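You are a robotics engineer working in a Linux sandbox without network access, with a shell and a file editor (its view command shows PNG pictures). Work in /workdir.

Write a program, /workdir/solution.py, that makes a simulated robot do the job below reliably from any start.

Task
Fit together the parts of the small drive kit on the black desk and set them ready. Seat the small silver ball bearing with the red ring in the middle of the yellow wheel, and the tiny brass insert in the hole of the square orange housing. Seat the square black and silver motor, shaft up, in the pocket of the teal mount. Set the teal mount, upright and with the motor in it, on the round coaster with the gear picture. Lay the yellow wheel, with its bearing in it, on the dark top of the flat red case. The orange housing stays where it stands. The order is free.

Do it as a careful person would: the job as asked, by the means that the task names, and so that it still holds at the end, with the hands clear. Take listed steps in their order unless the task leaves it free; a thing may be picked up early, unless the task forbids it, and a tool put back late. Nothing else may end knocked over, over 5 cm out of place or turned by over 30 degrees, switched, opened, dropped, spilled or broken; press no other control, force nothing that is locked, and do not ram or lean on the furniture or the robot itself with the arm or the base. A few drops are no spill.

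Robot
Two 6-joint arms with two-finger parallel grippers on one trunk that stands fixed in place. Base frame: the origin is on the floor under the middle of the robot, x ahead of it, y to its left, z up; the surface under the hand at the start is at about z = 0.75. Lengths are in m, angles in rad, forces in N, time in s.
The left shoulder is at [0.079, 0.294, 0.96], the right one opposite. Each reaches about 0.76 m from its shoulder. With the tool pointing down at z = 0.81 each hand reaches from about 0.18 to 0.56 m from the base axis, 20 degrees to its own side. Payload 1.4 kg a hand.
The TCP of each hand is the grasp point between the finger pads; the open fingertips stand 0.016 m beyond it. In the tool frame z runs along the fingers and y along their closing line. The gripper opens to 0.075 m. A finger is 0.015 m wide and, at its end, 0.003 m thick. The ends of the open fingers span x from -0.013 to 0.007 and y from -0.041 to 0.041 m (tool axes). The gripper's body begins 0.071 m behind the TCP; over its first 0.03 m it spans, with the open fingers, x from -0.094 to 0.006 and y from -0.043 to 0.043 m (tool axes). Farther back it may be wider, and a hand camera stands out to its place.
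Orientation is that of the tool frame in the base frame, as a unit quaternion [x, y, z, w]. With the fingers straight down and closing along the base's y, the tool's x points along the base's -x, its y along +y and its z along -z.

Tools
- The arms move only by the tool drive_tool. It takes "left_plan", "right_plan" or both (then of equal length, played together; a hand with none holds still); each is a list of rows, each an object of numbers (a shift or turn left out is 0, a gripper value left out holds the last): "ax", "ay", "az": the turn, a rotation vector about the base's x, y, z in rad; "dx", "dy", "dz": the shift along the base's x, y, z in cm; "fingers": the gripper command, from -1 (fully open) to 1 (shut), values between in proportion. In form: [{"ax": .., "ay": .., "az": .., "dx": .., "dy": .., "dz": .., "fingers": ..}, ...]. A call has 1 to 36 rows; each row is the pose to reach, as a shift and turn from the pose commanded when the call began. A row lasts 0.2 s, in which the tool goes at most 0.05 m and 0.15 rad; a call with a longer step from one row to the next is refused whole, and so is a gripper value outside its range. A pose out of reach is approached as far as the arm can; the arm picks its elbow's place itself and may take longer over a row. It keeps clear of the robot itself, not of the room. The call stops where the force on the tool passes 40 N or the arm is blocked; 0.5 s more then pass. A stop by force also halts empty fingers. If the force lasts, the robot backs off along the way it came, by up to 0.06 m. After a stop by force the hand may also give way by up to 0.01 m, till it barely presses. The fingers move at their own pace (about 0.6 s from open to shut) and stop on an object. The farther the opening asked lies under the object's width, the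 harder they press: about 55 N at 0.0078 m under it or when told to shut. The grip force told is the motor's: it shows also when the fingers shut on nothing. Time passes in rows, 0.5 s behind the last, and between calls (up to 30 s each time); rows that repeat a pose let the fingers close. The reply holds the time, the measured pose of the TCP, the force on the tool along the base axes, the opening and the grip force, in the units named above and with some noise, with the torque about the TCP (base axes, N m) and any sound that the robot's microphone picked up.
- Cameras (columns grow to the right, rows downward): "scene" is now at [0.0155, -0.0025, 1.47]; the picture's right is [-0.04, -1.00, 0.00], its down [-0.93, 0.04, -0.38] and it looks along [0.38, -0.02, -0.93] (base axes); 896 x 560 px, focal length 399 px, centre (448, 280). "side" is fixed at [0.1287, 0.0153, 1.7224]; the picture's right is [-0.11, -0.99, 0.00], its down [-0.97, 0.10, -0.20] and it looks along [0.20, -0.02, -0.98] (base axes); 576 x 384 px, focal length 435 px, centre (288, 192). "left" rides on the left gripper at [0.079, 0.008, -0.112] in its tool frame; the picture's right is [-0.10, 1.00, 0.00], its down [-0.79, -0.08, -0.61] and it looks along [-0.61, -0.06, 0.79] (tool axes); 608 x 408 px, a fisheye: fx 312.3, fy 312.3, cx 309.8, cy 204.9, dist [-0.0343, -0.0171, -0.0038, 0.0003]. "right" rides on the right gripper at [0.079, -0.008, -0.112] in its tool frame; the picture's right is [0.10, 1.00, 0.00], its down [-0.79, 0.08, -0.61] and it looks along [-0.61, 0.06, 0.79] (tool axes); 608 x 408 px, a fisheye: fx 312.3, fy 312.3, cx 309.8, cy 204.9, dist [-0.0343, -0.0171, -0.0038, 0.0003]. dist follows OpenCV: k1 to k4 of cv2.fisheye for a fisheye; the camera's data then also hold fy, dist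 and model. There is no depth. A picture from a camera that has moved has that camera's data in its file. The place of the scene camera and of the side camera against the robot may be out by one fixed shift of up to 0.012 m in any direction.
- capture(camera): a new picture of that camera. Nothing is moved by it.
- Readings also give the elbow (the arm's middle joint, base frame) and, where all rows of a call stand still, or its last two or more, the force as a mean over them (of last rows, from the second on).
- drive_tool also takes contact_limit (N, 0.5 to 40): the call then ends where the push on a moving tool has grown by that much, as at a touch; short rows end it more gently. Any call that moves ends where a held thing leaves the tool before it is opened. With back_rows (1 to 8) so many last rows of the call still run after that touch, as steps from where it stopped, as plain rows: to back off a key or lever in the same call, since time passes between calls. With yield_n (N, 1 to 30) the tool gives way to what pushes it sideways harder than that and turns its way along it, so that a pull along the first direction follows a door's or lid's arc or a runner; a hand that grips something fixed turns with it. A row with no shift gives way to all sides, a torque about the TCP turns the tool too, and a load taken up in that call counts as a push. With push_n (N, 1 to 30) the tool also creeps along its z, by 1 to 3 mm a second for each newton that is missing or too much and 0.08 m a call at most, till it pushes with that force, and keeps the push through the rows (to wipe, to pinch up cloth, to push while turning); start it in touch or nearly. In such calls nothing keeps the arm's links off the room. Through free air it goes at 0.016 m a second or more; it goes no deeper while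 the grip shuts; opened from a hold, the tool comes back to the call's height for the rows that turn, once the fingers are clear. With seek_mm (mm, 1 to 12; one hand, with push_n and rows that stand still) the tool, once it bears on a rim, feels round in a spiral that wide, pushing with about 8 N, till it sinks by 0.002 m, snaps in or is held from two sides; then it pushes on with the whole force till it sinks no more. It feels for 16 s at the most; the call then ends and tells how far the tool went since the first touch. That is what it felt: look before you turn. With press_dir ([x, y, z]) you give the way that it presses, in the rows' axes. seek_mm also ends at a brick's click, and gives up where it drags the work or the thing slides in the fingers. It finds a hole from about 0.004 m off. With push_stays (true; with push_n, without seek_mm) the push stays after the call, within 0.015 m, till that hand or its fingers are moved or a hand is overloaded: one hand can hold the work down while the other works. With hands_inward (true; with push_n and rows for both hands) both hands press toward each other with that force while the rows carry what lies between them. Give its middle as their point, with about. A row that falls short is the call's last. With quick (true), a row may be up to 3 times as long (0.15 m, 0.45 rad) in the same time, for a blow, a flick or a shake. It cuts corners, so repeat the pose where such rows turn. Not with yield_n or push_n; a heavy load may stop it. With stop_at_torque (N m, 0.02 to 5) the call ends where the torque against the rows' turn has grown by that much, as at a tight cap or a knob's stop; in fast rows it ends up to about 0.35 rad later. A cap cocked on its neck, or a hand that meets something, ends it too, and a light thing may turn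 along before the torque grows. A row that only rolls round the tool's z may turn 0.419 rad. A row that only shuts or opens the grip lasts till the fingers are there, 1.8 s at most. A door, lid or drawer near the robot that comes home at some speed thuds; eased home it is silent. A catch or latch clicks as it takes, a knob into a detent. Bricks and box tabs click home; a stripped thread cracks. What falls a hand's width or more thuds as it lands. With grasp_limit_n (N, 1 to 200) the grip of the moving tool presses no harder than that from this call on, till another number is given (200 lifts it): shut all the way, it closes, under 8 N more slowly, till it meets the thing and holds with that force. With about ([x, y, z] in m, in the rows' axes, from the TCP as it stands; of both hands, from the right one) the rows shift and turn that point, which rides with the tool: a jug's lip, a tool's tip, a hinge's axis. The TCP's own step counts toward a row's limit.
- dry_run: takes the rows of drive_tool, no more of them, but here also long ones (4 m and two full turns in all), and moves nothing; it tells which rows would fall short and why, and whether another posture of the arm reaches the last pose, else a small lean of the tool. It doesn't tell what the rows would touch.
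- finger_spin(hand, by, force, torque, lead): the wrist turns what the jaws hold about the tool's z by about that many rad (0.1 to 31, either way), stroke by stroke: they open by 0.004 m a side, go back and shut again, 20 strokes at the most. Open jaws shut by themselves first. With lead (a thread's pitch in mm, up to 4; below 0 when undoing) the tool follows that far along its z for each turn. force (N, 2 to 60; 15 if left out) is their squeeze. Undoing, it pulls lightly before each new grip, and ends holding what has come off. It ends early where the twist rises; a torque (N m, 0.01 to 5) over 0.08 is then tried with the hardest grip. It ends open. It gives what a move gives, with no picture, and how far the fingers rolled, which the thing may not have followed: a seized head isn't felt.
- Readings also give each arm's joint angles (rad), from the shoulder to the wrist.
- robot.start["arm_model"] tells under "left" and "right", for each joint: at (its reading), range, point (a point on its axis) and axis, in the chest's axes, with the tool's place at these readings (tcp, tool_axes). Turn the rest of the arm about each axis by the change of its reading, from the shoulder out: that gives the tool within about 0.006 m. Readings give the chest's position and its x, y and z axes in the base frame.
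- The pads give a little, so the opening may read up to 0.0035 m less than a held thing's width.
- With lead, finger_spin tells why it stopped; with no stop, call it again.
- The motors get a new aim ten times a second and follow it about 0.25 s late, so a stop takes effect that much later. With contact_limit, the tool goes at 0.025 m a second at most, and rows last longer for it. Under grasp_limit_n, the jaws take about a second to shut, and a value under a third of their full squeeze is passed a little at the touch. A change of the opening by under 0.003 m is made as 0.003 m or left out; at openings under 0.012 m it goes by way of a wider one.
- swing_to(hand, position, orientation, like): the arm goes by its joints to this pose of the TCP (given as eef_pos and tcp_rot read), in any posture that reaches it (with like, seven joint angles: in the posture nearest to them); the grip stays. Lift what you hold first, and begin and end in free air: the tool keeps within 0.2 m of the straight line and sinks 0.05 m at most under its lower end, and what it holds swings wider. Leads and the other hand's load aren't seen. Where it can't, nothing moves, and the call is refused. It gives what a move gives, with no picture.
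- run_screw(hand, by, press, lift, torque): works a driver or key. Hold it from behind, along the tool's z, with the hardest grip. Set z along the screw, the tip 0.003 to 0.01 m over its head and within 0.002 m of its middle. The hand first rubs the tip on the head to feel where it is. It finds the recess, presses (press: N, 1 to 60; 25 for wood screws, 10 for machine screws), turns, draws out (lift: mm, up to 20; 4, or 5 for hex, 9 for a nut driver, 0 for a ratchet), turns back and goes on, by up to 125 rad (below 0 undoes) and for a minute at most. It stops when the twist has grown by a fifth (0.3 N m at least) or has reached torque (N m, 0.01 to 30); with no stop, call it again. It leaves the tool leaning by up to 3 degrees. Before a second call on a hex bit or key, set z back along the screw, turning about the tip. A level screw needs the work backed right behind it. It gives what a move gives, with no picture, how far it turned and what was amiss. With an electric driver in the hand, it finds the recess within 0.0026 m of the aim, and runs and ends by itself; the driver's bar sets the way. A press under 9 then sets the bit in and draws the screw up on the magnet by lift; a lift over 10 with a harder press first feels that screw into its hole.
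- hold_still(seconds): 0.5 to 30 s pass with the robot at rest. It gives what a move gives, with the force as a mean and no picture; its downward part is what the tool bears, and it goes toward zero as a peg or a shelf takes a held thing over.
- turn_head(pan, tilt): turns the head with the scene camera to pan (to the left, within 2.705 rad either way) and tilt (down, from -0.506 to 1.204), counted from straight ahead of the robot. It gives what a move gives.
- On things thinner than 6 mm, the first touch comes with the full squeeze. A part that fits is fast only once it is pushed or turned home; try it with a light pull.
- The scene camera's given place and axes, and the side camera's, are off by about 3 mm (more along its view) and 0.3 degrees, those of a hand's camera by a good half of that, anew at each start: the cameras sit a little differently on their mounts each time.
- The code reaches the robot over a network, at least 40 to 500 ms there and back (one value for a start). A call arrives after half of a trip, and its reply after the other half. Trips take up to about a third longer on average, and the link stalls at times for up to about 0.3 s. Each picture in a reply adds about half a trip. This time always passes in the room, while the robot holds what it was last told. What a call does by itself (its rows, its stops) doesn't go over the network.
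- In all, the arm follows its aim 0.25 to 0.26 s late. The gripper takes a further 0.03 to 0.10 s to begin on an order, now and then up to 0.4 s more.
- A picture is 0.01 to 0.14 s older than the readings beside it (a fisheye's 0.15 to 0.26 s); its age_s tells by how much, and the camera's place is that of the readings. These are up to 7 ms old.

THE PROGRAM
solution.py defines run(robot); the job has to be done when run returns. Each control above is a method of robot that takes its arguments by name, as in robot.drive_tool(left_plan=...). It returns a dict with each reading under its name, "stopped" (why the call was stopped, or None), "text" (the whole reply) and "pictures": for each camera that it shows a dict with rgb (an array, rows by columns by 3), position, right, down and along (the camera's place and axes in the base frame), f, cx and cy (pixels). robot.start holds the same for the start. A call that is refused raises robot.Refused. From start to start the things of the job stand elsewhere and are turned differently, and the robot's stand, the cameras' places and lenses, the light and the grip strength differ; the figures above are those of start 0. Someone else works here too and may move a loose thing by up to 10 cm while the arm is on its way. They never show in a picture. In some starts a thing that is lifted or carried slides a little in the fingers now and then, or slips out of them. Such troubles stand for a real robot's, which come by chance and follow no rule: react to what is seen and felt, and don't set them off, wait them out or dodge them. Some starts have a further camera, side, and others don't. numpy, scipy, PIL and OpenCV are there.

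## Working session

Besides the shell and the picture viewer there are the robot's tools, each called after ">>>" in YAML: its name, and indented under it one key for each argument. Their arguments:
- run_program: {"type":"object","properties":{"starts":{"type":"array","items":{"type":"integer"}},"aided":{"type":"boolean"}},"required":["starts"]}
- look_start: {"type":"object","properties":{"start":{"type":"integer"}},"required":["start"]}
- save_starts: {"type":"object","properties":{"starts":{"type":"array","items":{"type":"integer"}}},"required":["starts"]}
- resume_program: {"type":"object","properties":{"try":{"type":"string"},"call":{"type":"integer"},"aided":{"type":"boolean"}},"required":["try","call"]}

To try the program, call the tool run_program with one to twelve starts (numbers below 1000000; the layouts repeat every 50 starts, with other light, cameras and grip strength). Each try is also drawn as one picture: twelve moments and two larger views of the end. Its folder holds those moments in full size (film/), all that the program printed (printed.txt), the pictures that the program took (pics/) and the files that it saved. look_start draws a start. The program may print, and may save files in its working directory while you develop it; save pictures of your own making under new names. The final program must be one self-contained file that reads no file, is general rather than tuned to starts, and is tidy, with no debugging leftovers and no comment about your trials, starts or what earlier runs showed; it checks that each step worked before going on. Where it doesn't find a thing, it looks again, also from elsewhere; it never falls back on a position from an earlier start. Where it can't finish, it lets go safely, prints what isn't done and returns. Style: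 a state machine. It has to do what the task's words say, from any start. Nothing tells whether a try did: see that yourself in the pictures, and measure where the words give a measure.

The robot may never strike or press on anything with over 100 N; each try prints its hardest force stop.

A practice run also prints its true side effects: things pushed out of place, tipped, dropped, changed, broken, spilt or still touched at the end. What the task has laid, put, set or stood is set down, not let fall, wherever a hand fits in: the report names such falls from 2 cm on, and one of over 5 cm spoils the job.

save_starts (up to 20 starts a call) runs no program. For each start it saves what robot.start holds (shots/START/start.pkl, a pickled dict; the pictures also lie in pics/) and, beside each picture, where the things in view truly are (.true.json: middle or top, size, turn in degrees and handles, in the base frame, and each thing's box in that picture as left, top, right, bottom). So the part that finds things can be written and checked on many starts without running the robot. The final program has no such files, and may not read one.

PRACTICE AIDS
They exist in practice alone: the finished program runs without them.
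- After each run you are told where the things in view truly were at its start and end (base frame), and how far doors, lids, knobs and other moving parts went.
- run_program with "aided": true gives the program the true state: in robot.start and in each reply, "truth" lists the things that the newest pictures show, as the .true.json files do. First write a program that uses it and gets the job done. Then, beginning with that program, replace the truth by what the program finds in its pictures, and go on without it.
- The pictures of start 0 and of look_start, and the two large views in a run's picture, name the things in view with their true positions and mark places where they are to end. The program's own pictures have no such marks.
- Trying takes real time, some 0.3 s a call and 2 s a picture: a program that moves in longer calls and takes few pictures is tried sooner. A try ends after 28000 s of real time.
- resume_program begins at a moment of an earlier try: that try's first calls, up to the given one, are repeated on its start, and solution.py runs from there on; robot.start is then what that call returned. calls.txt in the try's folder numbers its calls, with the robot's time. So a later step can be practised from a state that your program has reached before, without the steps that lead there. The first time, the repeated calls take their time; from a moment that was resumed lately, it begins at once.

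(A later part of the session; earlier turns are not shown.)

```bash
cd /workdir && sed -n 620,1220p solution.py
```

```text
        return q, miss

    def read(self, reply):
        """Takes the joint values from a reply, sharpened by the finer reading of the TCP."""
        q = np.array(reply[self.side + "_joint angles"])[self.JOINTS]
        pose, jacobian, _ = self.forward(q)
        self.q = q + np.linalg.pinv(jacobian[:3]) @ (reply[self.side + "_eef_pos"] - pose[:3, 3])
        self.opening = reply[self.side + "_gripper_width"]

    def at_rest(self, view):
        """Whether the hand's camera took its picture where the last reading puts it."""
        pose = shifted(view.told, -self.camera_bias) @ np.linalg.inv(self.mount)
        return distance(pose, self.forward(self.q)[0]) < 1.3 * MM

    def sag(self, q, force):
        """How far the joints give under a downward force at the fingertips."""
        pose, jacobian, _ = self.forward(q)
        rise = jacobian[2] + np.cross(jacobian[3:].T, pose[:3, :3] @ TIP)[:, 2]
        return -force * rise / self.STIFFNESS

    def play(self, poses, opening):
        """One call of the robot, with a row for each commanded pose."""
        grip = {} if opening is None else {"fingers": float(np.clip(1 - 2 * opening / OPEN, -1, 1))}
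        rows = [dict(zip(("dx", "dy", "dz", "ax", "ay", "az"),
                         np.r_[100 * (pose - self.aim)[:3, 3], turn_between(self.aim, pose)].tolist()), **grip)
                for pose in poses]
        before, reply = self.opening, self.robot.drive_tool(**{self.side + "_plan": rows})
        self.read(reply)
        self.aim = self.forward(self.q)[0] if reply["stopped"] else poses[-1]
        if opening is None and self.opening < before - 3 * MM:
            raise Stopped(SLIP)
        if reply["stopped"]:
            raise Stopped(reply["stopped"])

    def send(self, aims, opening=None):
        """Drives through commanded poses, in as many rows as the limits of a row need.

        A heavy part that slips may be caught by a narrower piece and dragged along, which the
        robot does not notice. So it goes in short stretches, each with a check of the grip.
        """
        poses = [self.aim]
        for aim in aims:
            length = max(distance(poses[-1], aim) / 0.045, np.linalg.norm(turn_between(poses[-1], aim)) / 0.13)
            poses.extend(between(poses[-1], aim, max(1, math.ceil(length))))
        stretch, rows = self.STRETCH if self.load > self.HEAVY else math.inf, []
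        for pose in poses[1:]:
            if len(rows) == 36 or (rows and distance(self.aim, pose) > stretch):
                self.play(rows, opening)
                rows = []
            rows.append(pose)
        self.play(rows, opening)

    def follow(self, path, opening=None):
        """Moves through postures in free air, each joint commanded ahead by its friction and sag."""
        lead = self.inverse(self.aim, start=self.q)[0] - self.q + self.sag(self.q, self.load)
        lead, last, commands = np.clip(lead, -self.FRICTION, self.FRICTION), self.q, []
        for q in path:
            moving = np.abs(q - last) > 1.5e-3
            lead, last = np.where(moving, np.sign(q - last) * self.FRICTION, lead), np.where(moving, q, last)
            commands.append(q + lead - self.sag(q, self.load))
        self.send(self.forward(np.clip(commands + commands[-1:], self.low, self.high))[0], opening)
        believed = self.inverse(self.aim, start=self.q)[0] + 0.4 * np.clip(self.q - path[-1], -0.02, 0.02)
        self.aim = self.forward(believed)[0]
        if distance(self.forward(self.q)[0], self.forward(path[-1])[0]) > 18 * MM:
            raise Stopped("something holds the hand back")

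    def nudge(self, shift):
        """Shifts the command without turning it, which the joints follow most finely."""
        count = 2 + int(np.linalg.norm(shift) / (4 * MM))
        goal = shifted(self.aim, shift)
        self.send([*between(self.aim, goal, count), goal])

    def grip(self, opening):
        """Moves the fingers. The joints are commanded to where they stand, since under strain they creep."""
        self.send([self.forward(self.q - self.sag(self.q, self.load))[0]] * 2, opening)

    def find_fingers(self, view):
        """Measures where the wide open fingers truly are against the camera, from their outline."""
        if len(self.finger_views) >= 6 or self.opening < OPEN - 5 * MM:
            return
        self.finger_views.append((view.contrast(), both_fingers(FINGER_OUTLINE, self.opening)))
        to_camera, shift = np.linalg.inv(self.mount), np.zeros(3)
        for pitch, count in ((1 * MM, 8), (0.4 * MM, 3), (0.1 * MM, 4)):
            steps = np.arange(-count, count + 1) * pitch
            trials = shift + lattice(steps, steps, steps)
            score = sum(view.sample(contrast, view.image(mapped(to_camera, outline + trials[:, None]))).sum(1)
                        for contrast, outline in self.finger_views)
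            shift = trials[score.argmax()]
        self.finger_shift = shift


# ------------------------------------------------------------------- what is where (filter)

LOST = "lost"
LEVEL, TOPPLED = np.cos(np.radians([2.5, 30]))

# Where to search: on the level of a pose and within reach of it, or with no reach at that very pose.
Level = namedtuple("Level", "pose reach")


class World:
    """A Kalman filter over the poses of the things and the errors of the hands and cameras.

    A thing's pose is kept in the frame of its parent: the room (None), a hand or another
    thing; the parent of a thing that has to be searched for is LOST. Jacobians give the twist
    (velocity at the origin, turn) for a change of the state.
    """

    DRIFT = np.array([2.5 * MM] * 3 + [0.005] * 3)
    JOLT = [3 * MM] * 3 + [0.015] * 3
    BACKLASH = np.array([1.2, 0.6, 0.6, 1.0, 1.0, 2.0]) * 1e-3
    FIXED_CAMERA = [7 * MM] * 3 + [0.006] * 3
    HAND = [0.035] * 6 + [5 * MM] * 3 + list(DRIFT)

    def __init__(self, arms):
        self.arms = arms
        spreads = {"scene": self.FIXED_CAMERA, "side": self.FIXED_CAMERA, "left": self.HAND, "right": self.HAND,
                   **{name: [0.0] * 6 for name in SHAPES}}
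        ends = np.cumsum([len(spread) for spread in spreads.values()])
        self.slots = {name: np.arange(end - len(spreads[name]), end) for name, end in zip(spreads, ends)}
        self.state = np.zeros(ends[-1])
        self.covariance = np.diag(np.concatenate(list(spreads.values())) ** 2)
        self.local, self.parent = {}, dict.fromkeys(SHAPES, LOST)
        self.last_look = {side: arm.home for side, arm in arms.items()}

    # Poses.

    @staticmethod
    def lever(axes, place):
        return np.block([[axes, skew(place) @ axes], [np.zeros((3, 3)), axes]])

    def hand(self, side, q):
        """The true tool poses for joint readings."""
        error = self.state[self.slots[side]]
        pose = self.arms[side].forward(q + error[:6])[0]
        axes = pose[..., :3, :3]
        return frame(turn(error[12:]) @ axes, pose[..., :3, 3] + axes @ error[6:9] + error[9:12])

    def joints(self, side, poses, start=None):
        """The joint readings for true tool poses, and by how much they miss them."""
        error = self.state[self.slots[side]]
        axes = turn(-error[12:]) @ poses[..., :3, :3]
        goals = frame(axes, poses[..., :3, 3] - axes @ error[6:9] - error[9:12])
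        return self.arms[side].inverse(goals, error[:6], start)

    def locate(self, name):
        """The pose of a thing or hand in the base frame, and its Jacobian."""
        jacobian = np.zeros((6, len(self.state)))
        if name is None:
            return np.eye(4), jacobian
        slot = self.slots[name]
        if name in SIDES:
            q = self.arms[name].q
            pose, rates = self.hand(name, q), self.arms[name].forward(q + self.state[slot[:6]])[1]
            moves = np.c_[rates, np.pad(pose[:3, :3], ((0, 3), (0, 0))), np.eye(6)]
            jacobian[:, slot] = self.lever(np.eye(3), pose[:3, 3]) @ moves
            return pose, jacobian
        base, jacobian = self.locate(self.parent[name])
        pose = base @ self.corrected(self.local[name], slot)
        jacobian[:, slot] = self.lever(base[:3, :3], pose[:3, 3])
        return pose, jacobian

    def corrected(self, pose, slot):
        return frame(turn(self.state[slot[3:]]) @ pose[:3, :3], pose[:3, 3] + self.state[slot[:3]])

    def pose(self, name):
        return self.locate(name)[0]

    def relative(self, name, to):
        return np.linalg.inv(self.pose(to)) @ self.pose(name)

    def aim_camera(self, view):
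        """Gives the view its true pose and what the robot hides in it; returns the Jacobian."""
        if view.camera in SIDES:
            pose, jacobian = self.locate(view.camera)
            view.pose = pose @ self.arms[view.camera].mount
            view.blocks = self.fingers(view.camera, pose, self.arms[view.camera].opening)
            return jacobian
        slot, jacobian = self.slots[view.camera], np.zeros((6, len(self.state)))
        view.pose = self.corrected(view.told, slot)
        view.blocks = view.blocks or [block for side in SIDES for block in self.limbs(side)]
        jacobian[:, slot] = self.lever(np.eye(3), view.eye)
        return jacobian

    def fingers(self, side, pose, opening):
        """The solids of the fingers and the palm of a hand at this pose."""
        shifts = self.arms[side].finger_shift + np.outer((0.5, -0.5, 0), (0, opening, 0))
        return list(zip(FINGER_SOLIDS + [PALM_SOLID], shifted(pose, shifts @ pose[:3, :3].T)))

    def limbs(self, side):
        pivots = self.arms[side].forward(self.arms[side].q)[2]
        links = [Solid((pivots[ends, None] + 0.04 * CUBE).reshape(-1, 3)) for ends in ([1, 2], [2, 3], [3, 4, 5])]
        hand, opening = self.pose(side), self.arms[side].opening
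        return [(link, np.eye(4)) for link in links] + [(HAND_SOLID, hand)] + self.fingers(side, hand, opening)

    def family(self, name):
        """The thing or hand with all that rides on it."""
        riders = [rider for rider, parent in self.parent.items() if parent == name]
        return [name] + [member for rider in riders for member in self.family(rider)]

    def known(self):
        return [name for root in (None, *SIDES) for name in self.family(root)[1:]]

    def solids(self, but=()):
        poses = {name: self.pose(name) for name in self.known() if name not in but}
        return [(solid, pose) for name, pose in poses.items() for solid in SHAPES[name].solids]

    def settled(self, name, pose, margin):
        """How a thing would rest on the desk and on the things under it, if these were wider by margin."""
        middle = np.r_[pose[:2, 3], DESK]
        sole = mapped(upright(middle, yaw_of(pose)), SHAPES[name].sole)
        points = [sole, [middle - UP]]
        for solid, where in self.solids(self.family(name)):
            tops = sole + (mapped(where, solid.corners)[:, 2].max() - DESK) * UP
            points.append(tops[solid.distance(where, tops - 3.5 * MM * UP) < margin])
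        hull = Solid(np.vstack(points) - middle)
        heights = np.where(hull.normals[2] > 0.01, hull.offsets / np.maximum(hull.normals[2], 0.01), np.inf)
        face = heights.argmin()
        return leaning(middle + heights[face] * UP, hull.normals[:, face]) @ upright(np.zeros(3), yaw_of(pose))

    # Changes.

    def put(self, name, local, spread, parent=None):
        """Starts a thing afresh at a pose in its parent's frame."""
        slot = self.slots[name]
        self.local[name], self.parent[name] = local, parent
        self.state[slot] = self.covariance[slot] = self.covariance[:, slot] = 0
        self.loosen(name, spread)

    def loosen(self, name, spread, pivot=(0, 0, 0)):
        """Makes a thing's pose less certain by shifts, and turns about a pivot, along its parent's level axes."""
        base = self.pose(self.parent[name])
        slot, moves = self.slots[name], self.lever(base[:3, :3].T @ turn(yaw_of(base) * UP), pivot) * spread
        self.covariance[np.ix_(slot, slot)] += moves @ moves.T

    def loosen_riders(self, name):
        for rider in self.family(name)[1:]:
            self.loosen(rider, (1 * MM, 1 * MM, 0, 0, 0, 0.03))

    def stand(self, name, pose):
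        """Starts a thing where it was found. If it touches another, it may lean on that one."""
        self.put(name, pose, (4 * MM, 4 * MM, 0, 0, 0, 0.08))
        self.loosen_riders(name)
        tipped = min(pose, self.settled(name, pose, 2 * MM), key=lambda rest: rest[2, 2])
        if tipped[2, 2] < LEVEL:
            base = SHAPES[name].base @ tipped[:3, :3].T
            self.loosen(name, (0, 0, 0.5 * MM, 0.07, 0.07, 0), base[base[:, 2].argmin()])

    def attach(self, name, parent):
        """Lets a thing ride on another parent from now on."""
        (pose, jacobian), (base, base_jacobian) = self.locate(name), self.locate(parent)
        slot, change = self.slots[name], np.eye(len(self.state))
        change[slot] = np.linalg.solve(self.lever(base[:3, :3], pose[:3, 3]), jacobian - base_jacobian)
        self.covariance = change @ self.covariance @ change.T
        self.local[name], self.parent[name], self.state[slot] = np.linalg.inv(base) @ pose, parent, 0

    def slide_along_sight(self, name, side, rise):
        """Corrects a held thing's height by touch, so that it stays where the hand's camera sees it."""
        local, up = self.relative(name, side), self.pose(side)[2, :3]
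        sight = mapped(local, SHAPES[name].top * UP)[0] - self.arms[side].mount[:3, 3]
        self.local[name] = shifted(self.local[name], sight * rise / (sight @ up))

    def drift(self, side):
        """A hand's error wanders as it moves from one picture to the next."""
        pose, rates, _ = self.arms[side].forward(self.arms[side].q)
        way = distance(self.last_look[side], pose) + 0.1 * np.linalg.norm(turn_between(self.last_look[side], pose))
        slot, kept = self.slots[side][9:], math.exp(-way / 0.8)
        self.state[slot] *= kept
        self.covariance[slot] *= kept
        self.covariance[:, slot] *= kept
        backlash = rates * self.BACKLASH ** 2 @ rates.T
        self.covariance[np.ix_(slot, slot)] += np.diag(self.DRIFT ** 2 * (1 - kept ** 2)) + backlash
        self.last_look[side] = pose

    def jolt(self, side):
        """Allows for a jump of a hand's error, as when a joint falls through its play."""
        slot = self.slots[side][9:]
        self.covariance[slot, slot] += np.square(self.JOLT)

    def posterior(self, prior, information, pull):
        """The state and covariance after measurements that were linearised at the present state."""
        covariance = np.linalg.solve(np.eye(len(prior)) + self.covariance @ information, self.covariance)
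        return prior + covariance @ (pull + information @ (self.state - prior)), (covariance + covariance.T) / 2

    # Matching models to a picture.

    def obstacles(self, name, place):
        """The solids that may hide a thing whose foot is at this place."""
        return [(solid, pose) for solid, pose in self.solids(self.family(name))
< truncated lines 290-342 >
...2].max() + 3, 0.07 * np.arange(-count, count + 1)
            score, shift, yaw = self.match(view, name, pose, reach, yaws)
            if score > 0.45:
                weight = np.array([1 / 1.2, 1 / 1.2, 1 / 0.04 if count else 0])
                found[name] = (rows * weight[:, None], np.r_[shift, yaw] * weight)
        return found

    def agreeing(self, found, prior):
        """Drops matches until the rest agree with each other and with the filter."""
        def misfit(names):
            if not names:
                return 0.0
            rows, offsets = (np.concatenate(column) for column in zip(*(found[name] for name in names)))
            offsets = offsets + rows @ (self.state - prior)
            return offsets @ np.linalg.solve(rows @ self.covariance @ rows.T + np.eye(len(rows)), offsets)

        names = list(found)
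        while names:
            fewer = min(([name for name in names if name != out] for out in names), key=misfit)
            if misfit(names) - misfit(fewer) < 18:
                break
            names = fewer
        return names

    def measure(self, view, name, camera, reach):
        """What a thing's edges tell the filter, and the share of them that lie where expected."""
        shape, outline = SHAPES[name], self.outline(view, name)
        if len(outline.index) < 8:
            return 0.0, 0.0, 0.0
        offset, strength = view.edges(shape, outline, reach)
        slope = np.einsum("ni,nij->nj", outline.normals, view.jacobian(outline.points))
        groups = shape.group[outline.index, None] == np.arange(len(shape.edges))
        swell = groups * np.hypot(0.15, 0.1 * MM * np.linalg.norm(slope, axis=1, keepdims=True))
        rows = np.c_[slope, np.cross(outline.points, slope), swell, 0.15 * outline.normals, offset]
        weight = strength ** 2 / (strength ** 2 + 25) / 0.5 ** 2 / (1 + (offset / (0.35 * reach)) ** 2)
        sums = rows.T * weight @ rows
        bias = sums[6:-1]
        sums = sums - bias.T @ np.linalg.solve(bias[:, 6:-1] + np.eye(len(bias)), bias)
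        jacobian = self.locate(name)[1] - camera
        return (jacobian.T @ sums[:6, :6] @ jacobian, jacobian.T @ sums[:6, -1],
                np.mean((strength > 0) & (np.abs(offset) < 1)))

    def observe(self, view):
        """Updates the filter from a picture. Tells for each thing in plain view if it was there."""
        if view.camera in SIDES:
            self.drift(view.camera)
        prior, covariance = self.state.copy(), self.covariance
        for _ in range(2):
            found = self.match_all(view, covariance)
            seen = self.agreeing(found, prior)
            rows = [found[name] for name in seen]
            self.state, covariance = self.posterior(prior, sum((a.T @ a for a, _ in rows), 0 * covariance),
                                                    sum((a.T @ b for a, b in rows), 0 * prior))
        for reach in (3.5, 2.5, 2, 2):
            camera = self.aim_camera(view)
            fits = {name: self.measure(view, name, camera, reach) for name in seen}
            if reach == 2:
                seen = [name for name in seen if fits[name][2] > 0.4]
            self.state, covariance = self.posterior(prior, sum((fits[name][0] for name in seen), 0 * covariance),
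                                                    sum((fits[name][1] for name in seen), 0 * prior))
        self.covariance = covariance
        self.aim_camera(view)
        seen = [name for name in seen
                if self.parent[name] != HOSTS.get(name, LOST) or SHAPES[name].fills(view, self.pose(name))]
        return {name: name in seen for name in self.known()
                if name in seen or self.in_view(view, name, self.pose(name))}

    def levels(self, name, near, jammed):
        """Where else than on the desk a thing may be: at its goal, perhaps jammed, or on a wider thing near a place."""
        levels = []
        for other in set(self.family(None)[1:]) - set(self.family(name)):
            shape, pose, step = SHAPES[other], self.pose(other), GOALS.get((name, other))
            close = near is not None and np.hypot(*(pose[:3, 3] - near)[:2]) < shape.radius + 25 * MM
            if (step and (keyed(step) or step.seat == step.mouth)) or (close and shape.radius > SHAPES[name].radius):
                levels.append(Level(upright(pose[:3, 3] + shape.top * UP), 0.9 * shape.radius))
            if step and step.seat < step.mouth and close:
                rests = [upright(step.seat * UP)] + jams(step) * (jammed and keyed(step))
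                levels += [Level(pose @ rest, 0) for rest in rests]
        return levels

    def fit(self, view, name, pose, slack, yaws=(-0.07, 0, 0.07)):
        """The score and the pose of a thing's best match within slack of a pose and on its level."""
        yaws = yaws if SHAPES[name].period else [0.0]
        score, shift, yaw = self.match(view, name, pose, 3 + slack * view.scale(pose[:3, 3]), yaws)
        rates = view.jacobian(mapped(pose, UP * SHAPES[name].top))[0, :, :2]
        return score, shifted(pose, np.r_[np.linalg.solve(rates, shift), 0]) @ upright(np.zeros(3), yaw)

    def candidates(self, view, name, level):
        """Likely poses for a thing on a level, each with its merit, which is less where it could not rest."""
        shape, centre = SHAPES[name], level.pose[:3, 3]
        if not level.reach:
            yield self.fit(view, name, level.pose, 0.3 * shape.radius)[1], 1.0
            return
        for place, merit in view.blobs(shape, centre, level.reach, self.obstacles(name, centre))[:shape.CANDIDATES]:
            pose = self.fit(view, name, upright(place), 0.5 * shape.radius, np.arange(0, shape.period, 0.2))[1]
            for _ in range(2):
                rest = self.settled(name, pose, -1.5 * MM)
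                if TOPPLED < rest[2, 2] < LEVEL:
                    pose = self.fit(view, name, rest, 0.2 * shape.radius)[1]
            yield pose, merit * (1 if distance(rest, pose) < 6 * MM else 0.7)

    def search(self, views, name, level, wrong):
        """The best score and pose for a thing on a level, by all the pictures that should show it."""
        best = (0.0, None)
        for view in views:
            for pose, merit in self.candidates(view, name, level):
                pose = self.fit(view, name, pose, 0)[1]
                scores = [self.fit(other, name, pose, 0)[0] * SHAPES[name].likeness(other, pose)
                          for other in views if other is view or self.in_view(other, name, upright(pose[:3, 3]))]
                if all(np.linalg.norm(pose[:3, 3] - place) > 15 * MM for place in wrong):
                    best = max(best, (merit * np.mean(scores), pose), key=lambda found: found[0])
        return best


# ------------------------------------------------------------------------------ planning

Plan = namedtuple("Plan", "cost side tilt heading")
Way = namedtuple("Way", "cost yaw corners")


def approach_opening(part):
    return min(OPEN, GRIPS[part].width + 20 * MM)


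def release_opening(part):
    return GRIPS[part].width + 12 * MM


class Planner:
    """Chooses hands, tilts, headings and ways that are in reach and clear of everything.

    A hold is the pose of the tool in the frame of the part that it grips. Ground holds the places
    where things have stood on the desk, bumps the poses where a hand has met something. The lamp
    stands in a row of tall things behind the kit; the hand stays clear of it and in front of back.
    """

    TILTS = np.radians([0, 8, 15, 20, 25, 30, 34, 38, -10, -20])
    HEADINGS = np.radians(np.arange(-180, 180, 15))
    PLATE_FRONT, PLATE_TOP = 0.16, 0.93
    ABOVE = 14 * MM

    def __init__(self, world):
        self.world = world
        self.lamp, self.back = None, math.inf
        self.ground, self.bumps = [], []

    def grasp(self, side, part, heading, tilt, tips):
        """Tool poses that grip a part at this pose with the lowest fingertip corner tips over its foot."""
        axes, corner = tool_axes(heading, tilt), np.clip(tilt / 0.3, -1, 1) * (TIP_HALF - 1.5 * MM)
        tip = UP * (tips + (TIP_HALF - abs(corner)) * abs(math.sin(tilt)))
        place = tip - axes @ (TIP + self.world.arms[side].finger_shift + [corner, 0, 0])
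        return leaning(part[:3, 3], part[:3, 2]) @ frame(axes, place)

    def target(self, step):
        return shifted(self.world.pose(step.host), step.spot)

    def release_height(self, side, step, hold):
        """The height of the part's foot in its host when it is seated or the fingertips are down."""
        tips = mapped(hold, TIP + self.world.arms[side].finger_shift)[0, 2] - TIP_HALF * abs(hold[2, 0])
        return max(step.seat, step.mouth - tips)

    def clearance(self, side, q, poses, opening, but, load=None):
        """The least gap between the hand with its load and the things, the desk and the robot."""
        arm = self.world.arms[side]
        points = mapped(poses, both_fingers(FINGER_SKIN, opening) + arm.finger_shift)
        if load is not None:
            points = np.concatenate([points, load], 1)
        balls = np.concatenate([mapped(poses, HAND_BALLS[:, :3]), arm.forward(q)[2][:, 3:5]], 1)
        radii = np.r_[HAND_BALLS[:, 3], 0.05, 0.04]
        x, _, z = np.moveaxis(balls, -1, 0)
        room = np.minimum.reduce([z - DESK, np.maximum(x - self.PLATE_FRONT, z - self.PLATE_TOP), self.back - x])
        gap = (room - radii).min(1)
        points, radii = np.concatenate([points, balls], 1), np.r_[np.zeros(points.shape[1]), radii]
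        if self.lamp is not None:
            beside = np.linalg.norm((points - self.lamp)[..., :2], axis=-1) - LAMP_RADIUS - 10 * MM
            gap = np.minimum(gap, (beside - radii).min(1))
        for solid, pose in self.world.solids(but):
            gap = np.minimum(gap, (solid.distance(pose, points) - radii).min(1))
        return gap

    def costs(self, side, poses, opening, but, load=None):
        """How awkward each pose is; inf where it is out of reach or in collision."""
        arm = self.world.arms[side]
        q, miss = self.world.joints(side, poses)
        margin = np.minimum(q - arm.low, arm.high - q).min(1)
        gap = self.clearance(side, q, poses, opening, but, load)
        cost = (10 * np.maximum(0, 0.15 - margin) + 100 * np.maximum(0, 12 * MM - gap)
                + 0.05 * q[:, 5] ** 2 + 2 * np.maximum(0, 1 - q[:, 2]) ** 2)
        for bump in self.bumps:
            cost += np.maximum(0, 1 - remoteness(bump, poses) / 0.1)
        return np.where((miss < 0.5 * MM) & (margin > 0.02) & (gap > 1.5 * MM), cost, np.inf)

    def placings(self, side, step, hold):
        """The costs and the part's yaws of the ways to put it in place with this hold, best first."""
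        target, but, costs = self.target(step), self.world.family(step.part) + [step.host], []
        yaws = yaw_of(target) + QUARTERS if keyed(step) else self.HEADINGS
        for height in (self.release_height(side, step, hold), step.mouth + self.ABOVE):
            poses = upright(target[:3, 3] + UP * height, yaws)
            load = mapped(poses, SHAPES[step.part].base)
            costs.append(self.costs(side, poses @ hold, release_opening(step.part), but, load))
        return sorted(zip(np.maximum(*costs), yaws))

    def route(self, side, part, hold, start, goal):
        """A low, clear way for the held part between two tool poses, as a list of corners, or None."""
        load, but = mapped(np.linalg.inv(hold), SHAPES[part].base), self.world.family(part)
        across = unit(np.cross(UP, (goal - start)[:3, 3]))
        first, last = self.world.joints(side, np.array([start, goal]))[0]
        swing = self.world.arms[side].forward(first)[1][5] @ (last - first)
        swing += wrapped(yaw_of(goal) - yaw_of(start) - swing)
        for rise in np.array([0, 8, 16, 30, 45, 65]) * MM:
            end = shifted(goal, rise * UP)
            begin = shifted(start, (end - start)[2, 3] * UP)
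            for aside in (0, 0.05, -0.05, 0.1, -0.1):
                middle = frame(turn(swing / 2 * UP) @ begin[:3, :3], (begin + end)[:3, 3] / 2 + aside * across)
                poses = np.vstack([between(begin, middle, 14), between(middle, end, 14)])
                q, miss = self.world.joints(side, poses)
                gap = self.clearance(side, q, poses, GRIPS[part].width, but, mapped(poses, load))
                if miss.max() < 0.5 * MM and gap.min() > 9 * MM:
                    return [begin, middle, end]
        return None

    def swing(self, side, goal):
        """Postures that take the empty hand to a goal: straight in the joints, or drawn in to pass something."""
        arm, target = self.world.arms[side], self.world.joints(side, goal)[0]
        share = eased(3 + math.ceil(np.abs(target - arm.q).max() / 0.09))[:, None]
        straight = arm.q + share * (target - arm.q)
        bow = np.sin(share * math.pi) * (arm.rest - straight) * [0, 1, 1, 1, 0, 0]
        return min((straight + depth * bow for depth in (0, 0.25, 0.5, 0.75, 1)), key=lambda path: np.maximum(
            0, 20 * MM - self.clearance(side, path, self.world.hand(side, path), OPEN, ())).sum().round(3))

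    def way(self, side, step, hold, start, budget=math.inf):
        """The best way to take the part from the tool pose start to its place, if it costs less than budget."""
        for cost, yaw in self.placings(side, step, hold)[:3]:
            goal = upright(self.target(step)[:3, 3] + UP * (step.mouth + self.ABOVE), yaw) @ hold
            corners = cost < budget and self.route(side, step.part, hold, start, goal)
            if corners:
                return Way(cost, yaw, corners)
        return None

    def plan(self, step):
        """The least awkward way to pick the part for a step, or None."""
        part, square = self.world.pose(step.part), SHAPES[step.part].period > 0
        headings = yaw_of(part) + QUARTERS if square else self.HEADINGS
        best, opening = Plan(math.inf, None, None, None), approach_opening(step.part)
        for tilt in self.TILTS:
            for side in SIDES:
                if abs(tilt) >= best.cost:
                    continue
                poses = self.grasp(side, part, headings, tilt, GRIPS[step.part].tips)
                costs = abs(tilt) + np.maximum(self.costs(side, poses, opening, ()),
                                               self.costs(side, shifted(poses, 35 * MM * UP), opening, ()))
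                for k in np.argsort(costs)[:1 + square]:
                    hold, budget = np.linalg.inv(part) @ poses[k], best.cost - costs[k] if costs[k] < best.cost else 0
                    way = budget and self.way(side, step, hold, poses[k], budget)
                    if way:
                        best = Plan(costs[k] + way.cost, side, tilt, headings[k])
        return best if best.side else None

    def viewpoint(self, side, place):
        """The cost and the pose from which the hand's camera best sees a place, and from a new side."""
```

```bash
cd /workdir && sed -n 1220,1793p solution.py
```

```text
        """The cost and the pose from which the hand's camera best sees a place, and from a new side."""
        arm, hand = self.world.arms[side], self.world.pose(side)
        steps, eye = np.arange(-0.12, 0.13, 0.03), arm.mount[:3, 3]
        poses = np.array([frame(tool_axes(heading, tilt), (place[0] + x, place[1] + y, DESK + HOVER + TIP[2]))
                          for heading in (-1.2, -0.6, 0, 0.6, 1.2) for tilt in (0, 0.35) for x in steps for y in steps])
        local = mapped(np.linalg.inv(poses), place[None])[:, 0]
        clear = unit(local - eye) @ arm.mount[:3, 2] > 0.85
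        for solid, pose in self.world.fingers(side, np.eye(4), OPEN):
            clear &= np.isinf(solid.entry(pose, eye, local, 12 * MM))
        poses = poses[clear]
        sights = (poses @ arm.mount)[:, :3, 3] - place
        novelty = np.arccos(np.minimum(unit(sights) @ unit(mapped(hand, eye)[0] - place), 1))
        costs = (self.costs(side, poses, OPEN, ()) + 0.2 * np.linalg.norm(turn_between(hand, poses), axis=1)
                 + 4 * np.linalg.norm(sights, axis=1) + 4 * np.maximum(0, 0.45 - novelty)
                 + 3 * np.maximum(0, 0.85 - unit(sights)[:, 2]))
        return costs.min(), poses[costs.argmin()]

    def to_desk(self, part, near):
        """Steps that take the part to roomy spots on the desk, the nearest first."""
        spots = np.array([(x, y, DESK) for x in np.arange(0.2, 0.7, 0.01) for y in np.arange(-0.35, 0.35, 0.01)])
        ground = np.array(self.ground + [near]) * (1 - UP) + DESK * UP
        desk = Solid((ground[:, None] + 6 * MM * CUBE).reshape(-1, 3))
        spots = spots[desk.distance(np.eye(4), spots) < 0]
        solids = self.world.solids(self.world.family(part))
        room = np.min([solid.distance(pose, spots + 4 * MM * UP) for solid, pose in solids], 0)
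        merit = 4 * np.minimum(room, SHAPES[part].radius + 35 * MM) - np.linalg.norm(spots - near, axis=1)
        for _ in range(3):
            spot = spots[merit.argmax()]
            merit[np.linalg.norm(spots - spot, axis=1) < 40 * MM] -= 1
            yield Step(part, None, 0.0, 0.0, 3 * MM, tuple(spot))


# ------------------------------------------------------------------------------- the job

class Job:
    """The state machine. Each state is a method that returns the next state."""

    PARK = {"left": (0.25, 0.42, 0.98), "right": (0.25, -0.42, 0.98)}
    WORK = Level(upright((0.41, 0.0, DESK)), 0.33)
    MIDDLE = np.array([0.38, 0.0, DESK])
    HEAD_TILT = 1.05
    TRIES, GRASPS, LOWERINGS, STOPS = 10, 4, 12, 15

    def __init__(self, robot):
        self.robot = robot
        self.arms = {side: Arm(robot, side) for side in SIDES}
        self.world = World(self.arms)
        self.planner = Planner(self.world)
        self.checked, self.doubted, self.parked, self.shifted = set(), set(), set(), set()
        self.wrong = {name: [] for name in SHAPES}
        self.tries = dict.fromkeys(GRIPS, 0)
        self.step = self.plan = self.arm = self.view = self.yaw = self.origin = None
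        self.grasps, self.lowerings, self.inspections, self.stops = 0, 0, 0, []
        self.bias, self.gauged = np.zeros(3), False

    def run(self):
        state = self.begin
        while state:
            try:
                state = state()
            except (Stopped, self.robot.Refused) as stop:
                self.stops.append(str(stop))
                state = self.recover if len(self.stops) < 2 * self.STOPS else self.report

    # Knowing.

    def undone(self):
        return [step for step in STEPS if step.part not in self.checked or self.world.parent[step.part] != step.host]

    def due(self):
        """The steps whose turn has come."""
        known, undone = self.world.known(), self.undone()
        return [step for step in undone if step.part in known and step.host in known
                and self.tries[step.part] < self.TRIES and all(other.host != step.part for other in undone)]

    def missing(self):
        return [name for name in SHAPES if self.world.parent[name] == LOST]

    def held(self):
        return self.step is not None and self.world.parent[self.step.part] in SIDES

    def gripping(self):
        return -4.5 * MM < self.arm.opening - GRIPS[self.step.part].width < 2 * MM

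    def hand(self):
        return self.world.pose(self.arm.side)

    def hold(self):
        return self.world.relative(self.arm.side, self.step.part)

    def way(self):
        return self.planner.way(self.arm.side, self.step, self.hold(), self.hand())

    def in_target(self):
        """The part's foot against the middle of the place that it goes to."""
        return (self.world.pose(self.step.part) - self.planner.target(self.step))[:3, 3]

    def in_place(self):
        offset, play = self.in_target(), self.step.play
        return abs(offset[2] - self.step.seat) < 1 * MM + play and np.hypot(*offset[:2]) < 1 * MM + 3 * play

    # Seeing.

    def capture(self, camera):
        """A picture that was taken at rest."""
        for _ in range(3):
            view = View(camera, self.robot.capture(camera=camera)["pictures"][camera])
            if camera not in SIDES or self.arms[camera].at_rest(view):
                break
            self.arms[camera].read(self.robot.hold_still(seconds=0.5))
        return view

    def look(self, camera=None, view=None):
        """Takes in a picture; tells for each thing in plain view whether it is where it was."""
        camera, world = camera or self.arm.side, self.world
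        self.view = view or self.capture(camera)
        if camera in SIDES and self.held():
            world.allow_sliding(self.view, self.step.part)
        elif camera in SIDES:
            self.arms[camera].find_fingers(self.view)
        for name in world.known():
            if world.parent[name] not in SIDES:
                world.loosen(name, (0.1 * MM, 0.1 * MM, 0, 0, 0, 0.002))
        sight = world.observe(self.view)
        if camera in SIDES:
            if not self.shows(sight, None):
                world.jolt(camera)
                sight = world.observe(self.view)
            self.doubted = {name for name in SHAPES if not sight.get(name, name not in self.doubted)}
        return sight

    def shows(self, sight, name):
        """Whether a thing, or what rides on it, was seen in its place."""
        return any(sight.get(member) for member in self.world.family(name))

    def find(self, name, near=None, earlier=()):
        """Searches the last picture, and earlier ones, for a thing all over the desk or near a place."""
        desk = self.WORK if near is None else Level(upright((*near[:2], DESK)), 0.13)
        finds = [self.world.search([self.view, *earlier], name, level, self.wrong[name])
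                 for level in [desk] + self.world.levels(name, near, bool(earlier))]
        scores = [score - 0.05 * (k > 0 and not earlier) for k, (score, _) in enumerate(finds)]
        if max(scores) > (0.52 if self.view.camera in SIDES and not earlier else 0.45):
            self.checked -= set(self.world.family(name))
            self.doubted.add(name)
            self.world.stand(name, finds[np.argmax(scores)][1])
            return True
        return False

    def confirm(self, name, near, earlier=()):
        """Searches for a lost thing near a place, and keeps the find only if its edges bear it out."""
        if not (self.find(name, near, earlier) and self.shows(self.world.observe(self.view), name)):
            self.world.parent[name] = LOST
        return self.world.parent[name] != LOST

    def rule_out(self, name, place):
        """Gives a thing up as lost, and searches for it at that place no more."""
        self.world.parent[name] = LOST
        self.wrong[name].append(place)

    def scan(self, camera):
        """Takes a picture and searches it for whatever is missing or no longer in its place."""
        sight, world = self.look(camera), self.world
        found = False
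        if camera == "scene" and self.planner.lamp is None:
            self.planner.lamp = self.view.lamp()
        for name in SHAPES:
            if world.parent[name] == LOST:
                found |= not self.held() and self.find(name)
            elif sight.get(name) is False and world.parent[name] not in (*SIDES, HOSTS.get(name, LOST)):
                if self.find(name, world.pose(name)[:3, 3]):
                    found = True
                elif len(self.parked) == len(SIDES) and not self.shows(sight, name):
                    world.parent[name] = LOST
                    found |= self.find(name)
        if found:
            world.observe(self.view)

    def viewpoints(self):
        """Brings one camera after another to bear on the desk."""
        if "side" in self.robot.start["pictures"]:
            yield "side"
        for pan, tilt in ((0.4, 1.1), (-0.4, 1.1), (0.0, self.HEAD_TILT)):
            self.robot.turn_head(pan=pan, tilt=tilt)
            yield "scene"
        for side, sign in zip(SIDES, (1, -1)):
            for x, y, tilt in ((0.3, 0.2, 0), (0.43, 0.2, 0.2), (0.43, 0.04, 0.2), (0.3, 0.04, 0)):
                self.travel(self.arms[side], frame(tool_axes(0, tilt), (x, sign * y, DESK + 0.13)))
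                yield side
            self.park()

    # Moving.

    def travel(self, arm, goal):
        """A free move of the open hand above all the things."""
        self.arm = arm
        self.parked.discard(arm.side)
        arm.follow(self.planner.swing(arm.side, goal), OPEN)

    def glide(self, *corners, pace=15 * MM):
        """A move along straight lines that starts and ends gently."""
        corners = [self.hand(), *corners]
        legs = list(zip(corners, corners[1:]))
        poses = np.vstack([between(a, b, 1 + int(remoteness(a, b) / (0.5 * MM))) for a, b in legs])
        share = eased(2 + math.ceil(sum(remoteness(a, b) for a, b in legs) / pace))
        poses = poses[np.rint(share * (len(poses) - 1)).astype(int)]
        self.arm.follow(self.world.joints(self.arm.side, poses, self.arm.q)[0])

    def error(self, goal):
        """The way from the fingertips, or the held part's foot, to their place at a goal."""
        point = np.linalg.inv(self.hold())[:3, 3] if self.held() else TIP
        return mapped(goal, point)[0] - mapped(self.hand(), point)[0]

    def steer(self, goal, play, slack):
        """Comes to a goal to within play sideways and slack in height; soft joints may need some tries."""
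        goal = self.world.hand(self.arm.side, self.world.joints(self.arm.side, goal, self.arm.q)[0])
        bias = np.zeros(3)
        for attempt in range(6):
            error = self.error(goal)
            beside = np.hypot(*error[:2]) > play or np.linalg.norm(turn_between(self.hand(), goal)) > 0.04
            if not beside and abs(error[2]) < slack:
                return
            if attempt and not beside and -6 * MM < error[2] < 0:
                self.arm.nudge(error[2] * UP)
            else:
                self.glide(shifted(goal, bias))
                bias += 0.4 * np.clip(self.error(goal), -4 * MM, 4 * MM)

    def touch_down(self, floor, depth):
        """Lowers the held part till it bears lightly on a floor of that height, or sinks depth below it.

        Friction alone may swallow one nudge, so it takes two in a row to tell a touch.
        """
        stalls = []
        for _ in range(16):
            start = self.in_target()
            height = start[2] - floor
            if height < -depth or (len(stalls) > 1 and sum(stalls) > (4 * MM if height < 2 * MM else 14 * MM)):
                return
            sink = np.clip(height + 2.5 * MM, 2.5 * MM, 6 * MM)
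            self.arm.nudge(-sink * UP)
            gone = start - self.in_target()
            stalls = stalls + [sink - gone[2] + np.hypot(*gone[:2])] if gone[2] < 0.4 * sink else []

    def feel(self):
        """Where the held part's foot is in its host, which the touch may have shifted."""
        self.world.loosen(self.step.host, (0.5 * MM, 0.5 * MM, 0, 0, 0, 0.01))
        self.look()
        return self.in_target()

    def draw_back(self, offset, trust):
        """Lifts the held part off the rim, and learns from the height at which it met it; gives the next state."""
        self.world.slide_along_sight(self.step.part, self.arm.side, trust * (self.step.mouth - offset[2]))
        self.glide(shifted(self.hand(), 10 * MM * UP))
        self.world.loosen(self.step.host, (1.5 * MM, 1.5 * MM, 0, 0, 0, 0.02))
        self.lowerings += 1
        return self.align if self.lowerings < self.LOWERINGS else self.put_down

    def rise(self):
        """Goes straight up until the fingertips are above all the things."""
        hand = self.hand()
        lack = DESK + HOVER - mapped(hand, TIP)[0, 2]
        if lack > 4 * MM:
            self.glide(shifted(hand, lack * UP))

    def park(self):
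        for side in SIDES:
            if side not in self.parked:
                self.arm = self.arms[side]
                self.rise()
                self.travel(self.arm, frame(tool_axes(0, 0), self.PARK[side]))
                self.parked.add(side)

    def visit(self, place):
        """Takes a hand's camera to a new view of a place."""
        self.rise()
        views = {side: self.planner.viewpoint(side, place) for side in SIDES}
        side = min(SIDES, key=lambda side: views[side][0] + 0.5 * (side in self.parked))
        if views[side][0] < math.inf:
            if side != self.arm.side:
                self.park()
            self.travel(self.arms[side], views[side][1])

    def over_part(self, height):
        """The tool pose that grips the part, raised by height."""
        part, heading = self.world.pose(self.step.part), self.plan.heading
        if SHAPES[self.step.part].period:
            heading += wrapped(yaw_of(part) - heading, math.pi / 2)
        pose = self.planner.grasp(self.arm.side, part, heading, self.plan.tilt, GRIPS[self.step.part].tips)
        return shifted(pose, height * UP)

    def over_host(self, height):
        """The tool pose that holds the part upright with its foot that high in the host."""
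        target, yaw = self.planner.target(self.step), self.yaw
        if keyed(self.step):
            yaw += wrapped(yaw_of(target) - yaw, math.pi / 2)
        return upright(target[:3, 3] + height * UP + self.bias, yaw) @ self.hold()

    # States.

    def begin(self):
        """Finds the things, and learns from the first pictures where the hands truly are."""
        self.robot.turn_head(pan=0.0, tilt=self.HEAD_TILT)
        self.park()
        self.scan("scene")
        for side, arm in self.arms.items():
            posture, arm.q = arm.q, arm.rest
            self.look(side, View(side, self.robot.start["pictures"][side]))
            arm.q = posture
        return self.look_around if self.missing() or self.planner.lamp is None else self.choose

    def survey(self):
        """With the hands out of the way, finds whatever is new or has been moved."""
        self.park()
        self.scan("scene")
        return self.look_around if self.missing() else self.choose

    def look_around(self):
        """Searches from other viewpoints; at last it doubts the places that it has ruled out."""
        for camera in self.viewpoints():
            self.scan(camera)
            if not self.missing() and self.planner.lamp is not None:
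                break
        self.park()
        self.robot.turn_head(pan=0.0, tilt=self.HEAD_TILT)
        ruled_out = [name for name in self.missing() if self.wrong[name]]
        for name in ruled_out:
            self.wrong[name].clear()
        return self.survey if ruled_out else self.choose

    def choose(self):
        """Takes the first step whose turn has come and that a hand can do."""
        world, planner = self.world, self.planner
        if not self.due() or len(self.stops) > self.STOPS:
            return self.report
        places = {name: world.pose(name)[:3, 3] for name in world.known() if world.parent[name] is None}
        planner.ground += [place for name, place in places.items() if name not in self.doubted]
        farthest = max(place[0] for place in places.values())
        planner.back = farthest + 60 * MM if planner.lamp is None else planner.lamp[0] - 45 * MM
        for self.step in self.due():
            placed = self.in_place()
            self.plan = None if placed else planner.plan(self.step)
            if placed or self.plan:
                self.tries[self.step.part] += 1
                return self.check if placed else self.approach
        return self.inspect if self.doubted & set(places) else self.make_way

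    def inspect(self):
        """No step can be done as things seem to stand: looks closely at one that is in doubt."""
        name = next(name for name in self.world.known() if name in self.doubted and self.world.parent[name] is None)
        place = self.world.pose(name)[:3, 3]
        self.visit(place + SHAPES[name].top * UP)
        if self.look().get(name) is False and self.inspections < self.TRIES:
            self.rule_out(name, place)
        self.inspections += 1
        self.doubted.discard(name)
        return self.survey if self.inspections < 2 * self.TRIES else self.make_way

    def make_way(self):
        """Takes a part or host that no hand can serve where it stands to a better spot."""
        for name in (name for step in self.due() for name in step[:2] if name in GRIPS and name not in self.shifted):
            for self.step in self.planner.to_desk(name, self.MIDDLE):
                self.plan = self.planner.plan(self.step)
                if self.plan:
                    self.shifted.add(name)
                    return self.approach
        return self.report

    def approach(self):
        """Comes down to just over the part, picture by picture."""
        if self.plan.side != self.arm.side:
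            self.park()
        self.arm, part = self.arms[self.plan.side], self.step.part
        self.travel(self.arm, self.over_part(HOVER - GRIPS[part].tips))
        if not self.shows(self.look(), part):
            return self.seek
        self.arm.grip(approach_opening(part))
        top = SHAPES[part].top - GRIPS[part].tips
        for height, play in ((top + 30 * MM, 4 * MM), (top + 7 * MM, 2 * MM)):
            self.steer(self.over_part(height), play, 3 * MM)
            if not self.shows(self.look(), part):
                return self.seek
        self.grasps = 0
        return self.close_in

    def close_in(self):
        """Brings the open fingers to both sides of the part."""
        leeway = GRIPS[self.step.part].leeway
        for _ in range(4):
            self.steer(self.over_part(0), 1.5 * MM, 0.6 * leeway)
            self.look()
            error = self.error(self.over_part(0))
            if np.hypot(*error[:2]) < 2 * MM and abs(error[2]) < 0.8 * leeway:
                break
        return self.grasp

    def seek(self):
        """The part is not where it should be: lets go, and searches round there from two sides."""
        part, world = self.step.part, self.world
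        place, dropped = world.pose(part)[:3, 3], self.held()
        world.parent[part], self.arm.load = LOST, 0.0
        self.arm.grip(max(self.arm.opening, approach_opening(part)))
        self.rise()
        self.arm.grip(OPEN)
        self.look()
        if dropped or not self.confirm(part, place):
            first = self.view
            self.visit(np.r_[place[:2], DESK])
            self.look()
            if not self.confirm(part, place, [first]) and not dropped:
                self.rule_out(part, place)
        return self.survey

    def grasp(self):
        """Shuts the fingers, which centre the part; takes it anew if they have come too high or low on it."""
        part, arm, world = self.step.part, self.arm, self.world
        self.origin, parent = world.pose(part)[:3, 3], world.parent[part]
        arm.grip(0)
        if not self.gripping():
            if self.tries[part] > 2:
                self.wrong[part].append(self.origin)
            return self.seek
        world.attach(part, arm.side)
        world.local[part][1, 3] = arm.finger_shift[1]
        world.loosen(part, (1 * MM, 1 * MM, 0.1 * MM, 0.02, 0.01, 0.03))
        self.look()
        world.slide_along_sight(part, arm.side, self.origin[2] - world.pose(part)[2, 3])
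        self.grasps += 1
        if abs(self.error(self.over_part(0))[2]) > GRIPS[part].leeway and self.grasps < self.GRASPS:
            world.attach(part, parent)
            arm.grip(approach_opening(part))
            world.loosen(part, (1 * MM, 1 * MM, 0, 0, 0, 0.03))
            return self.close_in
        self.checked -= set(world.family(part))
        self.lowerings, self.bias, self.gauged = 0, np.zeros(3), False
        arm.load = sum(GRIPS[name].weight for name in world.family(part))
        self.glide(shifted(self.hand(), 14 * MM * UP), pace=6 * MM)
        return self.carry

    def carry(self):
        """Takes the part on a low way to just over its place."""
        self.look()
        self.scan("scene")
        way = self.way()
        if not way:
            return self.put_down
        self.yaw = way.yaw
        self.steer(way.corners[0], 6 * MM, 4 * MM)
        self.glide(*way.corners[1:], pace=10 * MM)
        return self.align

    def align(self):
        """Comes down to just over the mouth, picture by picture."""
        step = self.step
        for gap in (5, 4, 4, 4):
            if not self.look().get(step.host, step.host is None):
                return self.seek_host
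            offset = self.in_target()
            aside = np.hypot(*offset[:2])
            if aside < 1 * MM + step.play and offset[2] < step.mouth + 7 * MM:
                break
            self.glide(self.over_host(step.mouth + gap * MM + min(aside, 8 * MM) / 2))
        return self.gauge if 0 < step.mouth - step.seat < 5 * MM and not self.gauged else self.lower

    def seek_host(self):
        """The host is not where it was seen: searches for it with the part in hand."""
        host, place = self.step.host, self.world.pose(self.step.host)[:3, 3]
        self.lowerings += 1
        if not (self.find(host, place) and self.world.observe(self.view).get(host)):
            self.scan("scene")
        moved = np.linalg.norm(self.world.pose(host)[:3, 3] - place) > 1 * MM
        if self.lowerings < (self.LOWERINGS if moved else 3):
            return self.carry
        if self.tries[self.step.part] > 1:
            self.rule_out(host, place)
        return self.put_down

    def gauge(self):
        """Touches the rim of a shallow seat with the part, to tell later whether it has sunk in."""
        step = self.step
        rim = shifted(self.over_host(step.mouth), 6 * MM * self.hand()[:3, 1])
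        self.steer(shifted(rim, 3 * MM * UP), 1.5 * MM, 2 * MM)
        self.glide(rim, pace=3 * MM)
        self.touch_down(step.mouth, 4 * MM)
        offset = self.feel()
        self.gauged = 3 * MM < np.hypot(*offset[:2]) < 10 * MM
        return self.draw_back(offset, float(self.gauged))

    def lower(self):
        """Lets the part into the mouth; if it lands on the rim, learns from that and lifts it again."""
        step = self.step
        heights = step.mouth + 1.5 * MM, max(step.seat, step.mouth - 1.5 * MM)
        self.glide(*map(self.over_host, heights), pace=3 * MM)
        if step.seat == step.mouth:
            return self.release
        self.touch_down(step.mouth, 2.5 * MM)
        offset, depth = self.feel(), step.mouth - self.planner.release_height(self.arm.side, step, self.hold())
        share = 0.45 if np.hypot(*offset[:2]) < 0.8 * step.play else 0.62
        if step.mouth - offset[2] > share * np.clip(depth, 2 * MM, 3.2 * MM):
            return self.release
        self.bias -= 0.3 * np.clip(offset, -2 * MM, 2 * MM) * (1 - UP)
        self.lowerings += 3 * (depth < 1.3 * MM)
        return self.draw_back(offset, 0.5)

    def put_down(self):
        """Turns to a spot on the desk, when the part can't be put in place as it is held."""
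        part = self.step.part
        self.lowerings += 1
        for self.step in self.planner.to_desk(part, self.origin):
            if self.lowerings < 2 * self.LOWERINGS and self.way():
                return self.carry
        self.step = self.step._replace(spot=(*self.world.pose(part)[:2, 3], DESK))
        self.yaw = yaw_of(self.world.pose(part))
        return self.align

    def release(self):
        """Sets the part right down, lets go and draws the fingers up."""
        step, arm = self.step, self.arm
        self.touch_down(self.planner.release_height(arm.side, step, self.hold()), 4 * MM)
        arm.load = 0.0
        arm.grip(release_opening(step.part))
        self.world.attach(step.part, step.host)
        self.glide(shifted(self.hand(), 20 * MM * UP), pace=8 * MM)
        return self.check

    def check(self):
        """Sees from two sides whether the part is home, and whether its rider still is."""
        step, world = self.step, self.world
        local = world.relative(step.part, step.host)
        world.put(step.part, upright((*local[:2, 3], step.spot[2] + step.seat), yaw_of(local)),
                  (2 * MM, 2 * MM, min(3 * MM, step.mouth - step.seat), 0.04, 0.04, 0.05), step.host)
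        if step.host and world.parent[step.host] is None:
            world.loosen(step.host, (2 * MM, 2 * MM, 0, 0, 0, 0.04))
        world.loosen_riders(step.part)
        riders, seen = world.family(step.part)[1:], 0
        for attempt in range(3):
            if attempt or self.arm.side in self.parked:
                self.visit(world.pose(step.part)[:3, 3] + SHAPES[step.part].top * UP)
            sight = self.look()
            self.checked.update(rider for rider in riders if sight.get(rider))
            seen += self.shows(sight, step.part)
            if seen == 2:
                break
        if not seen:
            return self.seek
        if self.in_place():
            self.checked.add(step.part)
        return self.survey

    def recover(self):
        """After a move that ended early: sees if the part is still held, and draws back."""
        if self.held() and (SLIP in self.stops[-1] or not self.gripping()):
            return self.seek
        self.planner.bumps.append(self.hand())
        self.glide(shifted(self.hand(), 20 * MM * UP))
        if not self.held():
            return self.survey
        return self.put_down if len(self.stops) > self.STOPS else self.carry

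    def report(self):
        """Lets go, if it still holds something, clears the desk of the hands and tells how the job stands."""
        with contextlib.suppress(Stopped, self.robot.Refused):
            if self.held():
                self.arm.grip(release_opening(self.step.part))
            self.park()
        undone = self.undone()
        for step in undone:
            print(f"Not done: the {step.part} is not {'in' if step.seat < step.mouth else 'on'} the {step.host}.")
        if not undone:
            print("The kit is fitted together and set ready.")
        return None


def run(robot):
    Job(robot).run()
```

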